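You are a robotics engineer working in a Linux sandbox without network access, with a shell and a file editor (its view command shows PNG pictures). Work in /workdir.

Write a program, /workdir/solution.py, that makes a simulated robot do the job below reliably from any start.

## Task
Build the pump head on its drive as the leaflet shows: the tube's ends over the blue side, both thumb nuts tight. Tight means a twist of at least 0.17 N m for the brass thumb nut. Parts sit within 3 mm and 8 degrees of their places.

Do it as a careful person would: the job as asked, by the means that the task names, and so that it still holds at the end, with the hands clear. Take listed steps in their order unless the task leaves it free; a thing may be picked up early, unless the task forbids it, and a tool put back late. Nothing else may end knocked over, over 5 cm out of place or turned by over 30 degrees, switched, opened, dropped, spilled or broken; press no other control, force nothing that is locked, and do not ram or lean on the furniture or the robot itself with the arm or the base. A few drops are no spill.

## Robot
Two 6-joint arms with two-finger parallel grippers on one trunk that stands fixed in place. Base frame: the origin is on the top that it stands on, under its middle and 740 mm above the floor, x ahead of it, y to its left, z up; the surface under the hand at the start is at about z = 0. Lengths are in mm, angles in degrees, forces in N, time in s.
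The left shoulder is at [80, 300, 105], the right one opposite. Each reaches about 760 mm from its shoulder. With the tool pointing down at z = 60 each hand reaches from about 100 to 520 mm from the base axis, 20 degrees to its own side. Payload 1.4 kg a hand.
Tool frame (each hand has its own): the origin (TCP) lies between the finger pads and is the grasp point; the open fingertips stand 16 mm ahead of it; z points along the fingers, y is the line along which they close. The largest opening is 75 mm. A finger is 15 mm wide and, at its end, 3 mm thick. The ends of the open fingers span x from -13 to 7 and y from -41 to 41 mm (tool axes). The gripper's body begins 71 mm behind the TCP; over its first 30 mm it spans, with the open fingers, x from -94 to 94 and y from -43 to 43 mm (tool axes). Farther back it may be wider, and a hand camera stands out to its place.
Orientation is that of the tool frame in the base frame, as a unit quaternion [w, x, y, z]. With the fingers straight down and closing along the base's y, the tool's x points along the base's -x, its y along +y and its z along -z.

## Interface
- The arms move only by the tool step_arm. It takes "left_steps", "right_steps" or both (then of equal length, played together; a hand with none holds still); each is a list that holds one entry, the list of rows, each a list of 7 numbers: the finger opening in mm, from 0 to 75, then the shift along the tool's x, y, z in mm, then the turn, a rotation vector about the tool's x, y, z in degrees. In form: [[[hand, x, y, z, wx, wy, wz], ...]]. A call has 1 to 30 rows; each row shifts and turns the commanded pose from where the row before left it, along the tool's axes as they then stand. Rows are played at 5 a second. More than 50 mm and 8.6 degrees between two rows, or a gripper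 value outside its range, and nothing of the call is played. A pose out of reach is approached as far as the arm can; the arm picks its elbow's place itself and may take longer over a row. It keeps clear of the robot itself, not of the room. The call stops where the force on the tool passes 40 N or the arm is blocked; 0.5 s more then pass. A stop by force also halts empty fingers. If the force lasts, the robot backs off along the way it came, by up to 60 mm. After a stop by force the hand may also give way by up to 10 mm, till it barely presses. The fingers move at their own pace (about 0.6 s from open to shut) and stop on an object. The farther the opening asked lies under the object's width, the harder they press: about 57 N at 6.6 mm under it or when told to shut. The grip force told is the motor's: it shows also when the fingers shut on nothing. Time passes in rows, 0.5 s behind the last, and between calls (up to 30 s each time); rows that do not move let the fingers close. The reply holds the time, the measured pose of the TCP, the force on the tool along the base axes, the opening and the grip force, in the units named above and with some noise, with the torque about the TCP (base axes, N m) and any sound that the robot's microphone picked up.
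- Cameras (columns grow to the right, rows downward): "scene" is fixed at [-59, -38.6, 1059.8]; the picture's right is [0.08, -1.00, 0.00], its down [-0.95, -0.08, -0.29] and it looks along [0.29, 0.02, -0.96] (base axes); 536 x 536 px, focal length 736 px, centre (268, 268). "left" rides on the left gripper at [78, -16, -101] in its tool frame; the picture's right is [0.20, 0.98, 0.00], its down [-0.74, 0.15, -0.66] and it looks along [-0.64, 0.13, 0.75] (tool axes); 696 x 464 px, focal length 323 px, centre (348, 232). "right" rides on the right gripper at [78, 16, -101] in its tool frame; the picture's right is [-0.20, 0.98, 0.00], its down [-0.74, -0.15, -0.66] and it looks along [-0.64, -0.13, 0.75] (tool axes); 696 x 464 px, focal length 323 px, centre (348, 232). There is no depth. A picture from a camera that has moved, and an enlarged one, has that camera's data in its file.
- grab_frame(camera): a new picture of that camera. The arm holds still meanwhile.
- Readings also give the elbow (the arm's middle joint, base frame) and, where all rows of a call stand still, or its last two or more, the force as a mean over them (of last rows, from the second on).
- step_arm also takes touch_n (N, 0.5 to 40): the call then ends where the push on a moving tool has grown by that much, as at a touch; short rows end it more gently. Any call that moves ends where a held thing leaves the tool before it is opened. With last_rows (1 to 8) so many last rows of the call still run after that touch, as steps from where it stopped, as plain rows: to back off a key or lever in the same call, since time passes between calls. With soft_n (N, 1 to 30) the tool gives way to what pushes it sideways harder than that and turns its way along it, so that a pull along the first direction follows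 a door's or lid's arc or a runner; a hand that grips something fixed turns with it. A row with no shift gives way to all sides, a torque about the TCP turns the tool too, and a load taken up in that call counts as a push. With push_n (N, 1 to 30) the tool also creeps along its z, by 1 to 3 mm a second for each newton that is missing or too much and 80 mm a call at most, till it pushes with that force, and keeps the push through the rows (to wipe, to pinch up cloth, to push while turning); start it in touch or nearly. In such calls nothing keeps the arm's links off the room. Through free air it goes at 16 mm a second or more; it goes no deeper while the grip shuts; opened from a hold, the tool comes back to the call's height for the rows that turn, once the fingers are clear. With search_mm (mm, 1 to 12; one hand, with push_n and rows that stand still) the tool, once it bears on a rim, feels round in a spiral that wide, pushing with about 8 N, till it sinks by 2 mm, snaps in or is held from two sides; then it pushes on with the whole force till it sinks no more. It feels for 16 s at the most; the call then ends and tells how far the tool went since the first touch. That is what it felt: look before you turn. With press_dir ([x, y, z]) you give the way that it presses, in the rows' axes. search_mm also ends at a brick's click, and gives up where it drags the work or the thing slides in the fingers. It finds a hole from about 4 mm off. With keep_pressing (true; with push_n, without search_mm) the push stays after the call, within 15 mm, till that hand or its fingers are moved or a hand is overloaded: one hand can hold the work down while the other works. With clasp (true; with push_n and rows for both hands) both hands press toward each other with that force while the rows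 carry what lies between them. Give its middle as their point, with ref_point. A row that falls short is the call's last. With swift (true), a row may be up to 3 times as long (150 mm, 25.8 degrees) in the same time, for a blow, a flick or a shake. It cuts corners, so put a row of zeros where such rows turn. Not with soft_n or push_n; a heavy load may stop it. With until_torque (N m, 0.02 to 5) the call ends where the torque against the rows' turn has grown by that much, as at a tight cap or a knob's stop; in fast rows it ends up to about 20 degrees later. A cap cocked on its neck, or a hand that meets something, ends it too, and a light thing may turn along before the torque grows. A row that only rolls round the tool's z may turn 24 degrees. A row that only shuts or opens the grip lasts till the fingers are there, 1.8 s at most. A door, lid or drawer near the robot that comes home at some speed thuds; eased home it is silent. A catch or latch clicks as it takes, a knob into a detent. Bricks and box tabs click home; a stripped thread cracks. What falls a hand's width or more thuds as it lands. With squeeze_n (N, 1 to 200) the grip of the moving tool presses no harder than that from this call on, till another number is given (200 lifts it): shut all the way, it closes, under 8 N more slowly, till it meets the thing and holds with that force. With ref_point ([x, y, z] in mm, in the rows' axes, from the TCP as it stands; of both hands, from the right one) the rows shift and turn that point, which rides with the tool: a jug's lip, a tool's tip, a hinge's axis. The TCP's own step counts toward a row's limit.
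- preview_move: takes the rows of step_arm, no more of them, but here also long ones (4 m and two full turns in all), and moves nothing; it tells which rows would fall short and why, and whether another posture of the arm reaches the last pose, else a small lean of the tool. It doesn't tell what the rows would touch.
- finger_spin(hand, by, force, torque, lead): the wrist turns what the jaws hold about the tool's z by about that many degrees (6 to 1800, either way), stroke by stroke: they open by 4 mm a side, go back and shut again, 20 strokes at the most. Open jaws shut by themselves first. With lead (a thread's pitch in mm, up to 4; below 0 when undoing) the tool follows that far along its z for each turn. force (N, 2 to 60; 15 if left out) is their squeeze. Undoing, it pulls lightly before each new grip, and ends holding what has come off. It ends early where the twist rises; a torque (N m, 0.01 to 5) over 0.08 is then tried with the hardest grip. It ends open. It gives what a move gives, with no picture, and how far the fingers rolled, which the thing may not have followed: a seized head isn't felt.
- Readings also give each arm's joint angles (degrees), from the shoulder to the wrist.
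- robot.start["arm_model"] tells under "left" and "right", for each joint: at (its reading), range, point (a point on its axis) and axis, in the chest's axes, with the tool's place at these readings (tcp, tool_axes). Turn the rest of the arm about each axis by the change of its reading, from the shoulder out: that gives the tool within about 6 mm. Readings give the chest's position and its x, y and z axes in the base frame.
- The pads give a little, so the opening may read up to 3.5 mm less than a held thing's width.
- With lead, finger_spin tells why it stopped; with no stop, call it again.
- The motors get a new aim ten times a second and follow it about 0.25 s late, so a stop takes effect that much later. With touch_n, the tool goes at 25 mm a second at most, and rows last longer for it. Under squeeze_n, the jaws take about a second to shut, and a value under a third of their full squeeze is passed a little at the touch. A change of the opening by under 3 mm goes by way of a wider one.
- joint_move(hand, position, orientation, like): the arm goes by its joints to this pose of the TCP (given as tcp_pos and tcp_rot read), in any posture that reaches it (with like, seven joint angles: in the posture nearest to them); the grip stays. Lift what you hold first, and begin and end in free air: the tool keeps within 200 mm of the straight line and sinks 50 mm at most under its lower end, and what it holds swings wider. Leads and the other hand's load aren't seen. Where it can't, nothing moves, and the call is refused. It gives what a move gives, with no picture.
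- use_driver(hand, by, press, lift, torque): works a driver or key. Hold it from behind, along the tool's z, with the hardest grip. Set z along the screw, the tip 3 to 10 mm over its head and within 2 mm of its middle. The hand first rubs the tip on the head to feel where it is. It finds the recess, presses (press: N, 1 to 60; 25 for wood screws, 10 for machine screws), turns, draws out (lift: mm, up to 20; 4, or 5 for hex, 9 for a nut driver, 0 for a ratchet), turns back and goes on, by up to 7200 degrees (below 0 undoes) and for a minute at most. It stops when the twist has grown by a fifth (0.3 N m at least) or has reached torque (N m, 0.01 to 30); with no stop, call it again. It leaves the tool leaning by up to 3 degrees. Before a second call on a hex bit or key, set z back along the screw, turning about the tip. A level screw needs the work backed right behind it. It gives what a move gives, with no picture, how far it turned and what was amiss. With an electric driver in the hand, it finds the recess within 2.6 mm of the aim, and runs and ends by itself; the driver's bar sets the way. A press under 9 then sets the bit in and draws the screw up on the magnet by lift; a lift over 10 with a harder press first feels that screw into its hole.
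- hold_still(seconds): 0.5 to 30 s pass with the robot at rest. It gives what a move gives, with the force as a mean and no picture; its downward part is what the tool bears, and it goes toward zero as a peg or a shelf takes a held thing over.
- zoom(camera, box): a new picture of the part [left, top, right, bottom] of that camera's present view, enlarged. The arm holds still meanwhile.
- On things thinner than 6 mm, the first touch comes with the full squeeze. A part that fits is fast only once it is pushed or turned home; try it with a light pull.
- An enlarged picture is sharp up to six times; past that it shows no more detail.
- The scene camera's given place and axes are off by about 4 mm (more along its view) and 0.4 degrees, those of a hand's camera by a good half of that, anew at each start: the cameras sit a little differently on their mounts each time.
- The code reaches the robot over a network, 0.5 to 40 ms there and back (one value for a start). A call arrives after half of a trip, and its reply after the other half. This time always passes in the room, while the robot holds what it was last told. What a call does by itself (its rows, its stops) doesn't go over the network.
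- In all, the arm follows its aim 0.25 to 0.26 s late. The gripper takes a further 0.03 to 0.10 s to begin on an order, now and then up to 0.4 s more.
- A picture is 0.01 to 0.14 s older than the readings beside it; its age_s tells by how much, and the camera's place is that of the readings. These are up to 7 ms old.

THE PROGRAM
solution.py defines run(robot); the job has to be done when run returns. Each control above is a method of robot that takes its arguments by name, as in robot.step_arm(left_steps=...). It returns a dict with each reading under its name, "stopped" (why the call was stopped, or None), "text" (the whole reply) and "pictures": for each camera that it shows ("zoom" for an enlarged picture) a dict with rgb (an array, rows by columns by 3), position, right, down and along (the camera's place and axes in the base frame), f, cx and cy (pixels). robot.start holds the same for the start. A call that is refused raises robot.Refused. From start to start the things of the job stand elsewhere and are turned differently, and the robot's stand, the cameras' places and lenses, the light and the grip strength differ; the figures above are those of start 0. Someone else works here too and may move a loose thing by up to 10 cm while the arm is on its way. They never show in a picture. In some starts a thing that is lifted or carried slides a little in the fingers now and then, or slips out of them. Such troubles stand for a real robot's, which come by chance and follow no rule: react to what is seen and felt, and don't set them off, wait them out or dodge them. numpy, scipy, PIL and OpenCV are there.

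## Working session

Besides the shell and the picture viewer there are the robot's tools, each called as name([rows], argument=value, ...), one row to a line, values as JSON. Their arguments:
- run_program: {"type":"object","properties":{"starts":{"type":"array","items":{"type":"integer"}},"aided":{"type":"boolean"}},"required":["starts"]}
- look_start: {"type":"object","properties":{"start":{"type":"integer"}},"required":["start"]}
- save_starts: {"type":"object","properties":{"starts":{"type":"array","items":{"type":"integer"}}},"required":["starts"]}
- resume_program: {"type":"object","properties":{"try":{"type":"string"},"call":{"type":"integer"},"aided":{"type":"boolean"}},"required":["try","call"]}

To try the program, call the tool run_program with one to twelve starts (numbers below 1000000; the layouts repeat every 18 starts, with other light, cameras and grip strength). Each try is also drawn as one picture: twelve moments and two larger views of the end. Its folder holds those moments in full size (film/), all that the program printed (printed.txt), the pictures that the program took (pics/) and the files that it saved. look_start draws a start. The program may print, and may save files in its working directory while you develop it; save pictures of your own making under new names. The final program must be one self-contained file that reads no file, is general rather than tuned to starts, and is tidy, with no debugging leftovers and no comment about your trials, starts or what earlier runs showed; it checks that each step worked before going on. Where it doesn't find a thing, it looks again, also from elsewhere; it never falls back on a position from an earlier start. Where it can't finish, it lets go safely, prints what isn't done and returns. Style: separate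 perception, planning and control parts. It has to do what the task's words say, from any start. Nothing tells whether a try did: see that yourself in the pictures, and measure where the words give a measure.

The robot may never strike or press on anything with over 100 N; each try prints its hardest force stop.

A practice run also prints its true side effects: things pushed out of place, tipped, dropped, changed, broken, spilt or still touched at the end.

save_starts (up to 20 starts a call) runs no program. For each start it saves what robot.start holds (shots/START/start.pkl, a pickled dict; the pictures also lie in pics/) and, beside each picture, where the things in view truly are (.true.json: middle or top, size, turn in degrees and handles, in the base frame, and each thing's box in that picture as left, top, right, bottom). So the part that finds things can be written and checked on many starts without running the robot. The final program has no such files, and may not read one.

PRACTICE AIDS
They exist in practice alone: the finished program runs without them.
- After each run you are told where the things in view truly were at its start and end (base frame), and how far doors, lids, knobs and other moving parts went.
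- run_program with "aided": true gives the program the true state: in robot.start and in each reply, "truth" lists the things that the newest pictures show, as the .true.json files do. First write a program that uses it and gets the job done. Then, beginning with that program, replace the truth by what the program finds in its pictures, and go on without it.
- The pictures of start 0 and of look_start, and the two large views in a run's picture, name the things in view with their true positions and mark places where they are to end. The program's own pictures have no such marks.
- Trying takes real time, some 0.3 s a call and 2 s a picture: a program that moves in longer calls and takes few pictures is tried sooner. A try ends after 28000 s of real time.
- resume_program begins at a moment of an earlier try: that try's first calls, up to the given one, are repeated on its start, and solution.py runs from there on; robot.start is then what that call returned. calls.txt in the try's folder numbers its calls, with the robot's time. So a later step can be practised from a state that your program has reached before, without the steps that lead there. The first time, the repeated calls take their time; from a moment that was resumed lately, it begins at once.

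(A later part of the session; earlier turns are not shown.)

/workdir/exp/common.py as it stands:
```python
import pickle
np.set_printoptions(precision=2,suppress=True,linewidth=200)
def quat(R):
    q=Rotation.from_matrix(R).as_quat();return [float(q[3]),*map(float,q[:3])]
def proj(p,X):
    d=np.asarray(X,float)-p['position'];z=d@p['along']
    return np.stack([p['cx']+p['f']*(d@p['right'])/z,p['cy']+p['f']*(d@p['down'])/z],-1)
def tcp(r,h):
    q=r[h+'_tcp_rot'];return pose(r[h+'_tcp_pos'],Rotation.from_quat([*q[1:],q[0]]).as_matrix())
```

View /workdir/tmp/a.png

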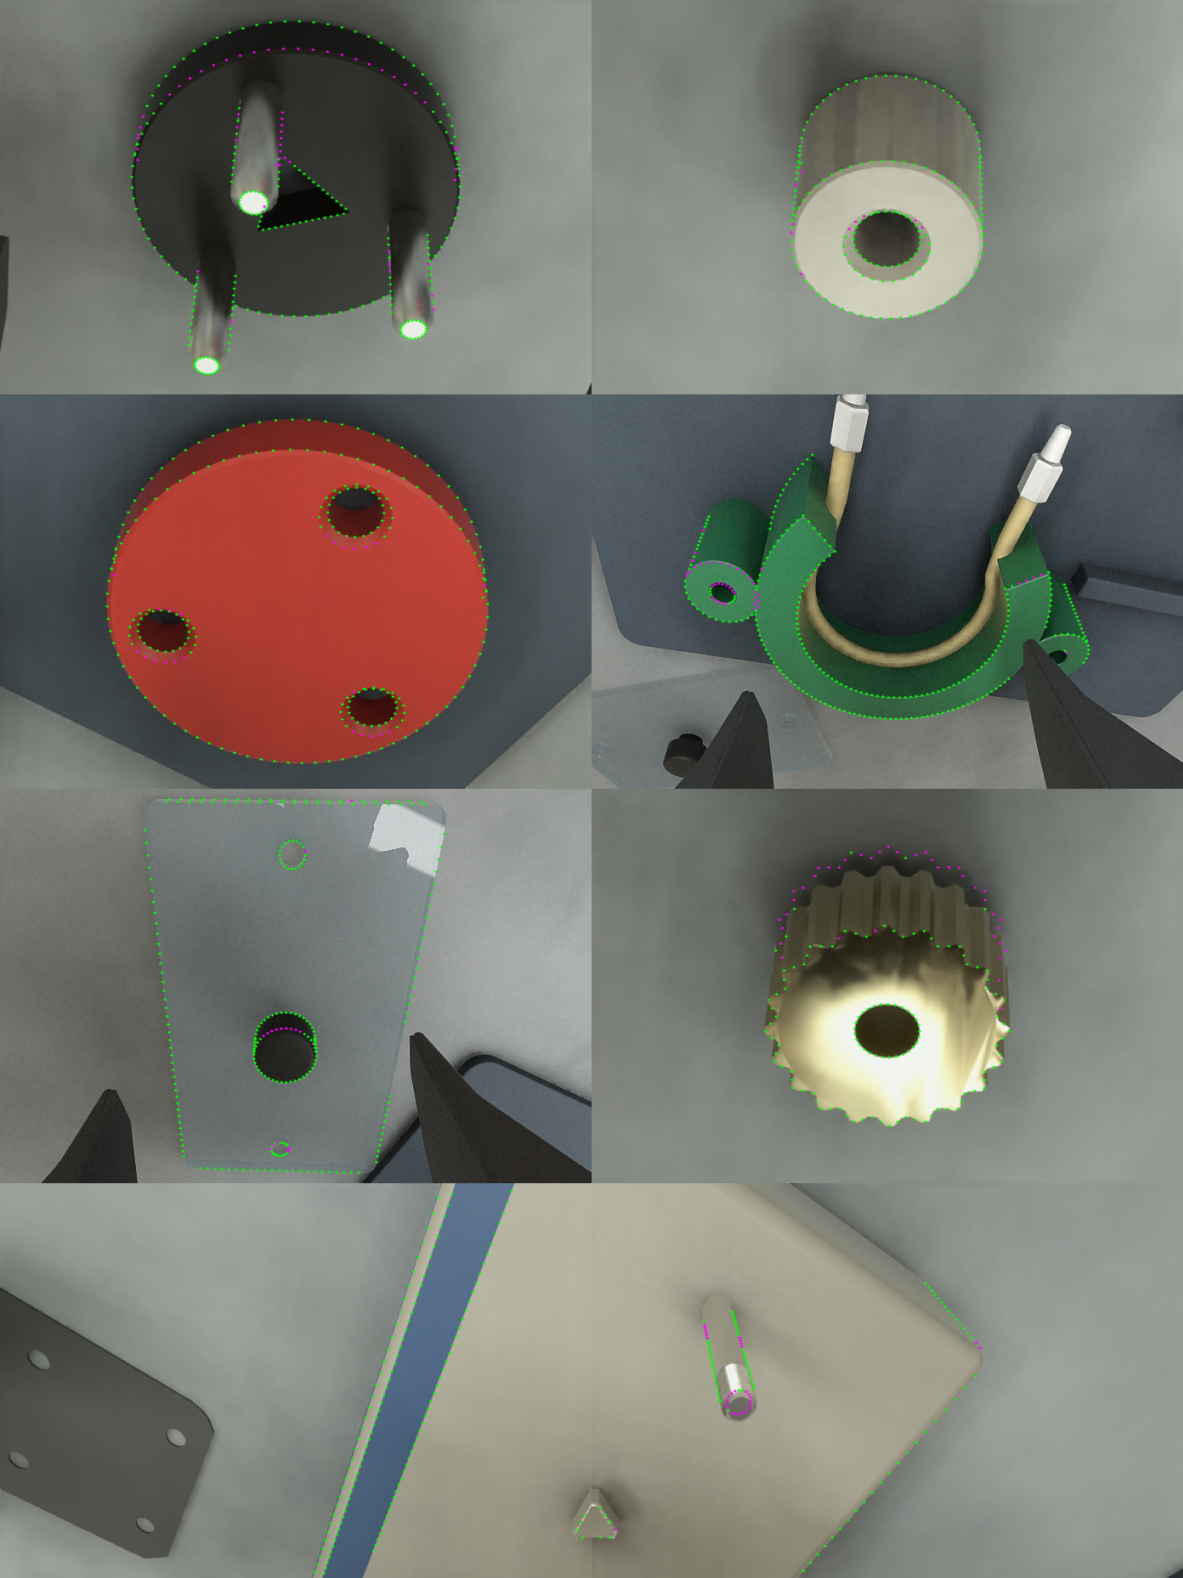

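```bash
cd /workdir; ls -la . src exp tmp runs; cat mk.sh; wc -l src/*
```

```text
.:
total 84
drwxr-xr-x  9 agent agent  4096 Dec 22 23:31 .
drwxr-xr-x 22 root  root   4096 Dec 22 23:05 ..
drwxr-xr-x  2 agent agent  4096 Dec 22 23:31 exp
-rwxr-xr-x  1 agent agent   241 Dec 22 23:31 mk.sh
drwxr-xr-x  2 agent agent  4096 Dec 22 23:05 pics
drwxr-xr-x 12 agent agent  4096 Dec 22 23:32 runs
drwxr-xr-x 20 agent agent  4096 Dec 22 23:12 shots
-rw-r--r--  1 agent agent 38252 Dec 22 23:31 solution.py
drwxr-xr-x  2 agent agent  4096 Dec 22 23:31 src
drwxr-xr-x  3 agent agent  4096 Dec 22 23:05 start0
drwxr-xr-x  2 agent agent  4096 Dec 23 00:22 tmp

exp:
total 24
drwxr-xr-x 2 agent agent 4096 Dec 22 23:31 .
drwxr-xr-x 9 agent agent 4096 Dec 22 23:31 ..
-rw-r--r-- 1 agent agent  437 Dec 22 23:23 common.py
-rw-r--r-- 1 agent agent 2264 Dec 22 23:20 e1.py
-rw-r--r-- 1 agent agent 1043 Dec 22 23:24 e2.py
-rw-r--r-- 1 agent agent 3378 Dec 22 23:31 e3.py

runs:
total 48
drwxr-xr-x 12 agent agent 4096 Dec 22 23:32 .
drwxr-xr-x  9 agent agent 4096 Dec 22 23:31 ..
drwxr-xr-x  4 agent agent 4096 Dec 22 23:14 002_start12
drwxr-xr-x  4 agent agent 4096 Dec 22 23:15 003_start12
drwxr-xr-x  3 agent agent 4096 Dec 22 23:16 004_start3
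drwxr-xr-x  4 agent agent 4096 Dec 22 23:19 005_start3
drwxr-xr-x  4 agent agent 4096 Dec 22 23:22 006_start3
drwxr-xr-x  4 agent agent 4096 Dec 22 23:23 007_start9
drwxr-xr-x  4 agent agent 4096 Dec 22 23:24 008_start11
drwxr-xr-x  4 agent agent 4096 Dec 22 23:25 009_start11
drwxr-xr-x  4 agent agent 4096 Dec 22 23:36 010_start13
drwxr-xr-x  4 agent agent 4096 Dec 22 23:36 010_start6

src:
total 60
drwxr-xr-x 2 agent agent 4096 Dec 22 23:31 .
drwxr-xr-x 9 agent agent 4096 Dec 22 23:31 ..
-rw-r--r-- 1 agent agent 5086 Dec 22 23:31 a_geom.py
-rw-r--r-- 1 agent agent 6779 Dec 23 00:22 b_shapes.py
-rw-r--r-- 1 agent agent 5314 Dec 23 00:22 c_models.py
-rw-r--r-- 1 agent agent 9898 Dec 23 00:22 d_fit.py
-rw-r--r-- 1 agent agent 4235 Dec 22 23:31 g_space.py
-rw-r--r-- 1 agent agent 4175 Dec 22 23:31 k_arm.py

tmp:
total 12868
drwxr-xr-x 2 agent agent    4096 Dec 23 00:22 .
drwxr-xr-x 9 agent agent    4096 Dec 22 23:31 ..
-rw-r--r-- 1 agent agent 1799998 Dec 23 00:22 a.png
-rw-r--r-- 1 agent agent 2120757 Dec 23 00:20 b.png
-rw-r--r-- 1 agent agent 1846738 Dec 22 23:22 c.png
-rw-r--r-- 1 agent agent    2201 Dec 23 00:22 calib.py
-rw-r--r-- 1 agent agent    1430 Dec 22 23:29 dev.py
-rw-r--r-- 1 agent agent    1198 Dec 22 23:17 kin.py
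-rw-r--r-- 1 agent agent 2397187 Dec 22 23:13 m0.png
-rw-r--r-- 1 agent agent 2526968 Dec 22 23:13 m1.png
-rw-r--r-- 1 agent agent 2442646 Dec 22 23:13 m2.png
-rw-r--r-- 1 agent agent    1147 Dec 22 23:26 rect.py
-rw-r--r-- 1 agent agent    1239 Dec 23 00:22 t.py
-rw-r--r-- 1 agent agent     750 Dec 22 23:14 tab.py
#!/bin/bash
# usage: mk.sh [experiment files]  -> solution.py
cd /workdir
if [ $# -eq 0 ]; then cat src/*.py > solution.py; else cat src/*.py exp/common.py "$@" > solution.py; fi
python3 -c "import ast;ast.parse(open('solution.py').read())"
  128 src/a_geom.py
  145 src/b_shapes.py
   86 src/c_models.py
  183 src/d_fit.py
   83 src/g_space.py
   89 src/k_arm.py
  714 total
```

```bash
cd /workdir; cat src/a_geom.py src/b_shapes.py
```

```text
import functools
import math

import cv2
import numpy as np
from scipy.spatial import ConvexHull
from scipy.spatial.transform import Rotation

HANDS = ("left", "right")
UP = np.array([0.0, 0.0, 1.0])


def unit(v):
    v = np.asarray(v, float)
    return v / np.maximum(np.linalg.norm(v, axis=-1, keepdims=True), 1e-12)


def wrap(angle, period=360.0):
    return (angle + period / 2) % period - period / 2


def rot(vector_deg):
    return cv2.Rodrigues(np.radians(np.asarray(vector_deg, float)))[0]


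def rotvec(matrix):
    return Rotation.from_matrix(matrix[:3, :3]).as_rotvec(degrees=True)


def pose(position=(0, 0, 0), rotation=None, yaw=0.0):
    out = np.eye(4)
    out[:3, :3] = rot([0, 0, yaw]) if rotation is None else rotation
    out[:3, 3] = position
    return out


def inv(frame):
    turn = frame[:3, :3].T
    return pose(-turn @ frame[:3, 3], turn)


def apply(frame, points):
    return np.asarray(points, float) @ frame[:3, :3].T + frame[:3, 3]


def shifted(frame, shift):
    return pose(frame[:3, 3] + shift, frame[:3, :3])


def yaw_of(frame):
    return math.degrees(math.atan2(frame[1, 0] - frame[0, 1], frame[0, 0] + frame[1, 1]))


def tilt_of(frame):
    return math.degrees(math.acos(np.clip(frame[2, 2], -1, 1)))


def tool_down(heading, lean=0.0):
    """Fingers down, the hand camera looking along the heading; a lean swings the fingertips that way."""
    return rot([0, 0, heading]) @ rot([0, 180 - lean, 0])


class Kinematics:
    """Closed-form kinematics of one arm, measured from the robot's own arm model."""

    def __init__(self, model, chest):
        keep = [0, 1, 3, 4, 5, 6]
        self.at = np.array(model["at"])[keep]
        self.limits = np.array(model["range"])[keep]
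        self.points = np.array(model["point"])[keep] + chest
        self.axes = unit(np.array(model["axis"])[keep])
        u, _, vt = np.linalg.svd(np.array(model["tool_axes"]).T)
        self.tool = pose(np.array(model["tcp"]) + chest, u @ vt)
        self.side = -np.sign(self.axes[0, 2])
        square = np.array([0, 0, 90, 90, 90, 0.0])
        tool, points, _ = self.chain(square)
        self.base = points[0, :2]
        self.shoulder = points[1] - [*self.base, 0]
        self.upper = points[2, 2] - points[1, 2]
        fore = points[3] - points[2]
        self.fore = math.hypot(fore[0], fore[2])
        self.crank = math.atan2(fore[0], fore[2])
        self.link = points[3, 2] - points[4, 2]
        self.wrist = apply(inv(tool), [points[5, 0], points[5, 1], points[4, 2]])

    def chain(self, joints):
        """Tool pose, and a point and direction for each joint's axis."""
        frame, points, axes = np.eye(4), [], []
        for point, axis, turn in zip(self.points, self.axes, joints - self.at):
            points.append(apply(frame, point))
            axes.append(frame[:3, :3] @ axis)
            matrix = rot(axis * turn)
            frame = frame @ pose(point - matrix @ point, matrix)
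        return frame @ self.tool, np.array(points), np.array(axes)

    def forward(self, joints):
        return self.chain(joints)[0]

    def jacobian(self, joints):
        """Shift (mm) and turn (degrees) of the tool for one degree of each joint."""
        tool, points, axes = self.chain(joints)
        return np.vstack([np.radians(np.cross(axes, tool[:3, 3] - points)).T, axes.T])

    def inverse(self, frames):
        """Joint angles for one pose or a stack of poses; not-a-number where it is too far."""
        x, z = frames[..., :3, 0], frames[..., :3, 2]
        wrist = frames[..., :3, :3] @ self.wrist + frames[..., :3, 3] - [*self.base, 0]
        azimuth = np.arctan2(wrist[..., 1], wrist[..., 0])
        c, s = np.cos(azimuth), np.sin(azimuth)
        out, across = np.stack([c, s, 0 * c], -1), np.stack([-s, c, 0 * c], -1)
        pitch = np.arctan2((z * out).sum(-1), z[..., 2]) % (2 * np.pi)
        swing = np.arcsin(np.clip((z * across).sum(-1), -1, 1))
        r = np.hypot(wrist[..., 0], wrist[..., 1]) - self.shoulder[0] - self.link * np.sin(pitch)
        h = wrist[..., 2] - self.shoulder[2] - self.link * np.cos(pitch)
        with np.errstate(invalid="ignore"):
            bend = np.arccos((r * r + h * h - self.upper ** 2 - self.fore ** 2) / (2 * self.upper * self.fore))
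        lift = np.arctan2(r, h) - np.arctan2(self.fore * np.sin(bend), self.upper + self.fore * np.cos(bend))
        elbow = bend - self.crank + np.pi / 2
        normal = out * np.cos(pitch)[..., None] - UP * np.sin(pitch)[..., None]
        roll = np.arctan2((np.cross(normal, x) * z).sum(-1), (normal * x).sum(-1))
        return np.degrees(np.stack([-self.side * azimuth, lift, elbow, pitch - lift - elbow,
                                    np.pi / 2 + self.side * swing, -self.side * roll], -1))

    def margin(self, joints):
        """Degrees to the nearest joint limit or to a stretched elbow; negative where out of reach."""
        low = np.maximum(self.limits[:, 0], [-150, -90, 24, -90, 0, -180])
        room = np.minimum(joints - low, self.limits[:, 1] - joints).min(-1)
        return np.nan_to_num(room, nan=-90.0)


# ---------------------------------------------------------------- shapes

def around(radius, z, centre=(0, 0), start=0.0, end=360.0, count=16):
    angles = np.radians(np.linspace(start, end, count, endpoint=end - start < 360))
    return np.stack([centre[0] + radius * np.cos(angles), centre[1] + radius * np.sin(angles),
                     np.full(count, float(z))], -1)


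def cylinder(radius, low, high, centre=(0, 0), count=16):
    return np.vstack([around(radius, z, centre, count=count) for z in (low, high)])


def block(xs, ys, zs):
    return np.array([[x, y, z] for x in xs for y in ys for z in zs], float)


class Solid:
    """A union of convex pieces, each given by its corners."""

    def __init__(self, pieces):
        self.pieces = [np.asarray(piece, float) for piece in pieces]
        planes = [np.unique(ConvexHull(piece).equations.round(5), axis=0) for piece in self.pieces]
        self.starts = np.cumsum([0] + [len(p) for p in planes[:-1]])
        self.planes = np.vstack(planes)
        corners = np.vstack(self.pieces)
        self.low, self.high = corners.min(0), corners.max(0)

    def distance(self, points, reach=40.0):
        """Signed distance of points, never too large, and cut off at the reach."""
        out = np.full(points.shape[:-1], reach)
        near = ((points > self.low - reach) & (points < self.high + reach)).all(-1)
        if near.any():
            heights = points[near] @ self.planes[:, :3].T + self.planes[:, 3]
            out[near] = np.minimum(np.maximum.reduceat(heights, self.starts, 1).min(1), reach)
        return out

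    def hides(self, points, eye, grown):
        """Which points the solid, grown by so many millimetres, hides from the eye."""
        height = points @ self.planes[:, :3].T + self.planes[:, 3] - grown
        rate = (eye - points) @ self.planes[:, :3].T
        cross = -height / np.where(np.abs(rate) < 1e-9, 1e-9, rate)
        enter = np.maximum.reduceat(np.where(rate <= -1e-9, cross, 0.0), self.starts, 1)
        leave = np.minimum.reduceat(np.where(rate > -1e-9, cross, 1.0), self.starts, 1)
        return (np.maximum(enter, 0) < np.minimum(leave, 1)).any(1)

    def cloud(self, step):
        """Points on the surface, about a step apart."""
        points = []
        for piece in self.pieces:
            for triangle in piece[ConvexHull(piece).simplices]:
                n = int(np.linalg.norm(triangle - np.roll(triangle, 1, 0), axis=1).max() / step * 1.5) + 1
                i, j = np.triu_indices(n + 1)
                points.append(np.stack([i, j - i, n - j], 1) @ triangle / n)
        points = np.vstack(self.pieces + points)
        return points[np.unique(np.floor(points / step), axis=0, return_index=True)[1]]


# What an edge looks like: the colour mix that is higher on its inner side. ANY takes every step in colour.
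ANY = (0.0, 0.0, 0.0)
LIGHT = (0.33, 0.34, 0.33)
DARK = (-0.33, -0.34, -0.33)
RED = (0.7, -0.35, -0.35)
GREEN = (-0.7, 0.8, -0.1)
BLUE = (-0.8, 0.0, 0.5)
WARM = (1.0, 0.0, -1.0)


class Edge:
    """A fixed edge: points along it, and at each the way toward its outer side."""

    def __init__(self, points, tangents, outward, look, weight, sunk=0.0):
        self.points, self.tangents, self.outward = np.broadcast_arrays(points, unit(tangents), outward)
        self.look, self.weight, self.sunk = look, weight, sunk

    def seen_from(self, eye):
        return self.points, self.tangents, self.outward


class Outline(Edge):
    """Where the view grazes a round rod; for a rounded corner, only on the quarter that faces the given way."""

    def __init__(self, start, end, radius, look, weight=1.0, facing=None, step=2.0):
        axis = line(start, end, UP, look, weight, step)
        super().__init__(axis.points, axis.tangents, axis.outward, look, weight)
        self.radius, self.facing = radius, facing

    def seen_from(self, eye):
        axis = self.tangents[0]
        toward = eye - self.points[0]
        toward = toward - axis * (toward @ axis)
        sine = min(self.radius / max(np.linalg.norm(toward), 1e-6), 1.0)
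        normals = [unit(toward) * sine + side * math.sqrt(1 - sine * sine) * np.cross(axis, unit(toward))
                   for side in (1, -1)]
        normals = [n for n in normals if sine < 0.9 and (self.facing is None or n @ unit(self.facing) > 0.7)]
        outward = np.repeat(np.reshape(normals, (-1, 3)), len(self.points), 0)
        points = np.tile(self.points, (len(normals), 1)) + self.radius * outward
        return points, np.broadcast_to(axis, points.shape), outward


def line(start, end, outward, look, weight=1.0, step=2.0):
    start, end = np.array(start, float), np.array(end, float)
    count = max(3, int(np.linalg.norm(end - start) / step))
    share = (np.arange(count)[:, None] + 0.5) / count
    return Edge(start + share * (end - start), end - start, np.array(outward, float), look, weight)


def ring(radius, z, look, centre=(0, 0), weight=1.0, start=0.0, end=360.0, step=2.0, sunk=0.0):
    count = max(20, int(radius * math.radians(end - start) / step))
    points = around(radius, z, centre, start, end, count)
    outward = unit(points - [*centre, z])
    return Edge(points, np.cross(UP, outward), outward, look, weight, sunk)


def polygon(corners, look, weight=1.0, step=2.0, trim=0.5):
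    """The sides of a level polygon whose corners run counterclockwise."""
    corners = np.array(corners, float)
    return [line(a + trim * unit(b - a), b - trim * unit(b - a), np.cross(unit(b - a), UP), look, weight, step)
            for a, b in zip(corners, np.roll(corners, -1, 0))]


def knurl(root, tip, z, look, weight=1.0, teeth=20, foot=6.3, crest=2.0):
    """The toothed outline of a knurled rim; foot and crest are a tooth's half widths in degrees."""
    corners = np.array([around(r, z, start=360 * i / teeth + a, end=360 * i / teeth + a, count=1)[0] for i in range(teeth)
                        for r, a in ((root, -foot), (tip, -crest), (tip, crest), (root, foot))])
    sides = np.roll(corners, -1, 0) - corners
    return Edge(corners + sides / 2, sides, np.cross(unit(sides), UP), look, weight)


def rectangle(x0, x1, y0, y1, z):
    return [[x0, y0, z], [x1, y0, z], [x1, y1, z], [x0, y1, z]]


def upright(radius, low, high, look, centre=(0, 0), weight=1.0, step=2.0):
    return Outline([*centre, low], [*centre, high], radius, look, weight, step=step)


class Model:
    """A thing's shape in its own frame (origin under its middle), with the edges that a camera can follow."""

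    def __init__(self, name, pieces, edges, period=360.0):
        self.name, self.solid, self.edges, self.period = name, Solid(pieces), edges, period
        self.height = self.solid.high[2]
        self.radius = np.linalg.norm(np.vstack(pieces)[:, :2], axis=1).max()
```

```bash
cd /workdir; cat src/c_models.py src/d_fit.py
```

```text
DECK = 60.0
STUD_TOP = 106.0
STUDS = [(-54.0, 0.0), (54.0, 0.0)]
PINS = [tuple(p[:2]) for p in around(18.0, 0, start=90, end=450, count=3)]


def drive_model(deck=DECK, round_=3.0, x=75.0, y=60.0, sx=70.0, s0=-58.0, s1=-48.0, sz=60.2, stud=3.0, sp=54.0, top=106.0, flat=2.0, shaft=7.0, sh=68.0):
    edges = polygon(rectangle(-sx, sx, s0, s1, sz), BLUE, 1.5)
    corners = np.array(rectangle(round_ - x, x - round_, round_ - y, y - round_, deck - round_))
    for a, b in zip(corners, np.roll(corners, -1, 0)):
        edges.append(Outline(a, b, round_, ANY, facing=np.cross(unit(b - a), UP) + UP, step=3.0))
        edges.append(Outline(a, [*a[:2], 8], round_, ANY, 0.5, facing=np.sign(a * [1, 1, 0]), step=3.0))
    for centre in [(-sp,0),(sp,0)]:
        edges += [upright(stud, deck + 4, top - 2, ANY, centre, step=1.5), ring(flat, top, ANY, centre, 0.3)]
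    edges += polygon(around(shaft, sh, start=90, end=450, count=3), ANY, 0.3, trim=1.5)
    body = np.vstack([block((-74, 74), (-59, 59), (0, deck - 2)), block((-73, 73), (-58, 58), (0, deck))])
    return Model("drive", [body, around(7,60,start=90,end=450,count=3).tolist()+around(6,67,start=90,end=450,count=3).tolist()] + [cylinder(3, deck, STUD_TOP-1, c, 8) for c in STUDS], edges)


def rotor_model(r=25.0, h=8.0, hr=7.6, lr=0.4, pin=3.0, top=31.0, tri=8.5, pr=18.0, tip=1.8):
    edges = [ring(r, hr, DARK), ring(r, lr, DARK), upright(r, 0.5, h - 0.5, DARK)]
    edges += polygon(around(tri, h, start=90, end=450, count=3), ANY, step=1.0)
    for centre in [tuple(p[:2]) for p in around(pr, 0, start=90, end=450, count=3)]:
        edges += [upright(pin, h + 2, top - 3, ANY, centre, step=1.5), ring(tip, top, LIGHT, centre, 0.4)]
    return Model("rotor", [cylinder(25, 0, h-0.3)] + [cylinder(3, h, top - 2, c, 8) for c in PINS], edges, 120.0)


def roller_model(r=9.25, h=16.0, hr=15.6, lr=0.4, bore=3.3, bz=14.8, mouth=4.5):
    edges = [ring(r, hr, LIGHT, step=1.0), ring(r, lr, ANY, weight=0.5, step=1.0), upright(r, 1, h - 1, ANY, step=1.0),
             ring(bore, bz, DARK, step=0.7, sunk=1.3), ring(mouth, h, DARK, weight=0.3, step=1.0)]
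    return Model("roller", [cylinder(r, 0, h - 0.3)], edges, 0.0)


def disc_model(r=25.0, h=8.0, hr=7.4, lr=0.6, bore=3.4, bz=6.8, mouth=4.5, pr=18.0):
    edges = [ring(r, hr, RED), ring(r, lr, RED), upright(r, 0.5, h - 0.5, RED)]
    for centre in [tuple(p[:2]) for p in around(pr, 0, start=90, end=450, count=3)]:
        edges += [ring(bore, bz, DARK, centre, sunk=1.3), ring(mouth, h, DARK, centre, 0.4)]
    return Model("disc", [cylinder(r, 0, h - 0.4)], edges, 120.0)


def track_model(outer=44.5, inner=32.5, h=34.0, low=0.0, boss=9.5, bore=3.5, sp=54.0, end=40.0):
    edges = [ring(outer, h, ANY, start=-end, end=180 + end), ring(inner, h, ANY, start=-end, end=180 + end),
             ring(outer, low, GREEN, weight=0.5, start=-end, end=180 + end)]
    for angle in (-end, 180 + end):
        a, b = (around(r, h, start=angle, end=angle, count=1)[0] for r in (inner + 1, outer - 1))
        edges.append(line(a, b, (0, -1, 0), ANY))
    for centre in [(-sp,0),(sp,0)]:
        edges += [ring(boss, h, ANY, centre), ring(bore, h, DARK, centre), upright(boss, 1, h - 1, ANY, centre, 0.5)]
    steps = np.linspace(-end, 180 + end, 14)
    pieces = [np.vstack([around(r, z, start=a, end=b, count=2) for r in (inner + 0.5, outer) for z in (0, h)])
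              for a, b in zip(steps, steps[1:])]
    pieces += [cylinder(boss, 0, h, c, 12) for c in STUDS]
    pieces += [block((x - 4, x + 4), (-59, -22), (12, 20)) for x in (-27, 27)]
    return Model("track", pieces, edges)


def cover_model(x=66.0, y=40.0, t=5.0, knob=10.0, h=23.0, hr=22.0, lr=11.0, bore=3.5, sp=54.0):
    edges = polygon(rectangle(-x, x, -y, y, t), ANY, step=3.0, trim=5) + polygon(rectangle(-x, x, -y, y, 0), ANY, step=3.0, trim=5)
    edges += [ring(knob, hr, DARK, step=1.5), ring(knob, lr, DARK, step=1.5), upright(knob, lr, hr, DARK)]
    edges += [ring(bore, t, ANY, centre, 0.5) for centre in [(-sp,0),(sp,0)]]
    return Model("cover", [block((-x, x), (-y, y), (0, t)), cylinder(knob, t+5, h-1)], edges, 180.0)


def nut_model(r=12.5, root=11.3, h=15.0, low=0.0, bore=3.3, foot=6.3, crest=2.0):
    edges = [knurl(root, r, h, ANY, foot=foot, crest=crest), knurl(root, r, low, ANY, 0.5, foot=foot, crest=crest), ring(bore, h, DARK, step=0.7)]
    return Model("nut", [cylinder(11.8, 0, h)], edges, 18.0)


DRIVE, ROTOR, ROLLER, DISC = drive_model(), rotor_model(), roller_model(), disc_model()
TRACK, COVER, NUT = track_model(), cover_model(), nut_model()
LEAFLET = Model("leaflet", [np.array([[x, y, z] for x in (-210, 210) for y, z in ((-96, 0), (96, 0), (80, 250))], float)],
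                [])


def finger_pieces(side, opening):
    """A finger as stacked wedges; each level is its z, how far it reaches back along x, and its thickness."""
    levels = [(16, -4, 3), (-6, -24, 8), (-35, -52, 20), (-50, -98, 26), (-70, -98, 26)]
    rims = [block((back, 7), (side * opening / 2, side * (opening / 2 + thick)), (z,)) for z, back, thick in levels]
    return [np.vstack(pair) for pair in zip(rims, rims[1:])]


def hand_solid(opening):
    return Solid(finger_pieces(1, opening) + finger_pieces(-1, opening)
                 + [block((-94, 7), (-43, 43), (-86, -60)), cylinder(30, -200, -86, (-44, 0), 8)])


# ---------------------------------------------------------------- perception: pictures and model fitting

class View:
    """A picture with its camera."""

    def __init__(self, picture, balance=(1.0, 1.0, 1.0)):
        self.rgb = np.asarray(picture["rgb"], np.float32) * np.float32(balance)
        u, _, vt = np.linalg.svd(np.array([picture[k] for k in ("right", "down", "along")], float).T)
        self.frame = pose(picture["position"], u @ vt)
        self.f, self.centre = picture["f"], np.array([picture["cx"], picture["cy"]])
        self.size = np.array(self.rgb.shape[1::-1])
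        self.smoothed = {}

    @property
    def eye(self):
        return self.frame[:3, 3]

    def project(self, points):
        local = apply(inv(self.frame), points)
        return self.centre + self.f * local[..., :2] / np.maximum(local[..., 2:], 1e-3)

    def on_level(self, pixels, z):
        """Where the rays through the pixels meet the level plane at height z."""
        flat = (np.asarray(pixels, float) - self.centre) / self.f
        rays = np.concatenate([flat, np.ones_like(flat[..., :1])], -1) @ self.frame[:3, :3].T
        return self.eye + rays * (z - self.eye[2]) / np.minimum(rays[..., 2:], -1e-3)

    def scale(self, point):
        """Pixels to a millimetre at a point."""
        return self.f / max((point - self.eye) @ self.frame[:3, 2], 1.0)

    def contains(self, pixels, border=0.0):
        return ((pixels > border) & (pixels < self.size - border)).all(-1)

    def sample(self, pixels, blur=0.7):
        if blur not in self.smoothed:
            self.smoothed[blur] = cv2.GaussianBlur(self.rgb, (0, 0), blur)
        grid = (pixels - 0.5).astype(np.float32).reshape(pixels.shape[0], -1, 2)
        found = cv2.remap(self.smoothed[blur], grid, None, cv2.INTER_LINEAR, borderMode=cv2.BORDER_REPLICATE)
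        return found.reshape(*pixels.shape[:-1], 3)


class Samples:
    """The points on a model's edges that one view shows, with the edges' normals in the picture."""

    def __init__(self, view, model, frame, screens=()):
        eye = apply(inv(frame), view.eye)
        seen = [edge.seen_from(eye) for edge in model.edges]
        group = np.concatenate([np.full(len(s[0]), i) for i, s in enumerate(seen)])
        points, tangents, outward = (np.vstack(column) for column in zip(*seen))
        world = apply(frame, points)
        pixels = view.project(world)
        sunk = np.array([edge.sunk for edge in model.edges])[group, None]
        shown = view.contains(pixels, 3) & ~model.solid.hides(points + sunk * UP, eye, -0.35)
        for solid, place, grown in screens:
            shown &= ~solid.hides(apply(inv(place), world), apply(inv(place), view.eye), grown)
        self.index = np.flatnonzero(shown)
        self.points, self.group, self.pixels = points[shown], group[shown], pixels[shown]
        along = unit(view.project(apply(frame, self.points + 0.1 * tangents[shown])) - self.pixels)
        out = view.project(apply(frame, self.points + 0.1 * outward[shown])) - self.pixels
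        self.normals = along[:, ::-1] * [1, -1]
        self.normals *= np.where((self.normals * out).sum(1) < 0, -1, 1)[:, None]
        self.looks = np.array([edge.look for edge in model.edges])[self.group]
        self.weights = np.array([edge.weight for edge in model.edges])[self.group]


def edge_strength(change, looks):
    """How well a change of colour, taken outward across edges, agrees with their looks."""
    grey = change.mean(-1, keepdims=True)
    anyway = np.sqrt(grey[..., 0] ** 2 + 2 * ((change - grey) ** 2).sum(-1))
    return np.where(looks.any(-1), -(change * looks).sum(-1), anyway)


def find_edges(view, samples, reach):
    """For each sample, the offset in pixels of the best edge within reach, and how clear that edge is."""
    pitch = max(0.5, reach / 12)
    offsets = np.arange(-math.ceil(reach / pitch) - 2, math.ceil(reach / pitch) + 3) * pitch
    along = samples.normals[:, ::-1] * [1, -1]
    grid = (samples.pixels[:, None, None] + offsets[:, None, None] * samples.normals[:, None, None]
            + np.array([-1.5, 0, 1.5])[:, None] * max(1.0, pitch) * along[:, None, None])
    profile = view.sample(grid, max(0.7, round(pitch * 2) / 2)).mean(2)
    change = (profile[:, 2:] - profile[:, :-2]) / (2 * pitch) * max(1.0, pitch)
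    strength = edge_strength(change, samples.looks[:, None])
    before, middle, after = strength[:, :-2], strength[:, 1:-1], strength[:, 2:]
    offsets = offsets[2:-2]
    merit = np.sqrt(np.maximum(middle, 0)) * (middle >= before) * (middle > after) * np.exp(-0.7 * (offsets / reach) ** 2)
    rows, best = np.arange(len(merit)), merit.argmax(1)
    a, b, c = before[rows, best], middle[rows, best], after[rows, best]
    clear = np.clip((b - 0.8) / 3.0, 0, 1) * (merit[rows, best] > 0)
    return offsets[best] + pitch * np.clip(0.5 * (a - c) / np.minimum(a - 2 * b + c, -1e-6), -1, 1), clear


def nudged(frame, step, pivot):
    """The frame shifted and turned about a pivot, by six numbers in its own axes."""
    turn = rot(step[3:])
    return frame @ pose(pivot + step[:3] - turn @ pivot, turn)


def offset_between(frame, other, pivot):
    relative = inv(frame) @ other
    return np.concatenate([apply(relative, pivot) - pivot, rotvec(relative)])


def slopes(view, frame, samples, pivot):
    """Pixels that each sample moves along its normal for a millimetre or degree of the model."""
    to_camera = inv(view.frame) @ frame
    local = apply(to_camera, samples.points)
    pull = np.concatenate([samples.normals, -(samples.normals * local[:, :2]).sum(1, keepdims=True) / local[:, 2:]], 1)
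    pull = (pull * view.f / local[:, 2:]) @ to_camera[:3, :3]
    return np.hstack([pull, np.radians(np.cross(samples.points - pivot, pull))])


class Fit:
    """A model's pose with the share of its edges that were found there and the doubt that is left."""

    def __init__(self, frame, score, count, doubt):
        self.frame, self.score, self.count, self.doubt = frame, score, count, doubt


def refine(views, model, frame, spread, reach, screens=(), prior=None):
    """Pulls a model onto the edges in the views; spread is how far it may lie from the prior pose."""
    prior = frame if prior is None else prior
    pivot = UP * model.height * 0.6
    stiffness = np.diag(1.0 / np.square(spread))
    score, count, normal = 0.0, 0, stiffness
    reaches = [reach * 0.6 ** i for i in range(12) if reach * 0.6 ** i > 0.3] + [0.3, 0.3]
    for reach in reaches:
        rows = []
        for view in views:
            samples = Samples(view, model, frame, screens)
            if len(samples.points):
                scale = view.scale(apply(frame, pivot))
                span = max(reach * scale, 2.0)
                offsets, clear = find_edges(view, samples, span)
                rows.append((slopes(view, frame, samples, pivot), offsets, clear, samples.weights,
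                             np.full(len(clear), span / 3), np.full(len(clear), max(0.12 * scale, 0.8))))
        if not rows:
            break
        slope, offsets, clear, weights, soft, noise = (np.concatenate(column) for column in zip(*rows))
        drift, step = offset_between(prior, frame, pivot), np.zeros(6)
        for _ in range(5):
            miss = offsets - slope @ step
            trust = weights * clear / (1 + (miss / soft) ** 2) ** 2 / np.maximum(noise, soft / 2) ** 2 / 4
            normal = slope.T @ (slope * trust[:, None]) + stiffness
            step = np.linalg.solve(normal, slope.T @ (trust * offsets) - stiffness @ drift)
        frame = nudged(frame, step, pivot)
        hit = clear * (np.abs(offsets - slope @ step) < 1.5 * noise)
        score, count = (hit * weights).sum() / weights.sum(), len(hit)
    return Fit(frame, score, count, np.sqrt(np.diag(np.linalg.inv(normal))))


def sweep(view, model, frames, reach, screens=(), keep=3):
    """Slides the model across the picture from each of the poses, and gives the best few places."""
    middle = apply(frames[0], UP * model.height * 0.6)
    scale = view.scale(middle)
    cell = max(1.0, scale * min(max(model.radius / 16, 0.7), 2.0))
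    small = cv2.resize(cv2.GaussianBlur(view.rgb, (0, 0), 0.6 * cell), None, fx=1 / cell, fy=1 / cell)
    n = int(reach * scale / cell) + 1
    gradient = np.stack([cv2.Sobel(small, -1, 1, 0), cv2.Sobel(small, -1, 0, 1)], -1) / 8
    norms = {look: np.hypot(*(edge_strength(gradient[..., i], np.array(look)) for i in (0, 1))) + 1.5
             for look in {edge.look for edge in model.edges}}
    maps, found = {}, []
    for frame in frames:
        samples = Samples(view, model, frame, screens)
        if len(samples.points) < 12:
            continue
        total = np.zeros((2 * n + 1, 2 * n + 1), np.float32)
        sectors = np.round(np.arctan2(samples.normals[:, 1], samples.normals[:, 0]) / (np.pi / 8)).astype(int) % 16
        for (x, y), sector, group, weight in zip((samples.pixels / cell).astype(int), sectors, samples.group,
                                                 samples.weights):
            look = model.edges[group].look
            if (look, sector) not in maps:
                across = gradient @ np.float32([math.cos(sector * np.pi / 8), math.sin(sector * np.pi / 8)])
                agree = np.maximum(edge_strength(across, np.array(look)), 0) / norms[look]
                maps[look, sector] = np.pad(np.float32(agree ** 3), n + 1, constant_values=0.1)
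            total += weight * maps[look, sector][y + 1:y + 2 * n + 2, x + 1:x + 2 * n + 2]
        total = cv2.GaussianBlur(total, (0, 0), 0.6) / (samples.weights.sum() + 10)
        for y, x in np.argwhere((total == cv2.dilate(total, np.ones((5, 5)))) & (total > 0.8 * total.max())):
            shift = view.frame[:3, :2] @ (np.array([x - n, y - n]) * cell / scale)
            found.append((total[y, x], shifted(frame, shift)))
    return sorted(found, key=lambda item: -item[0])[:keep]
```

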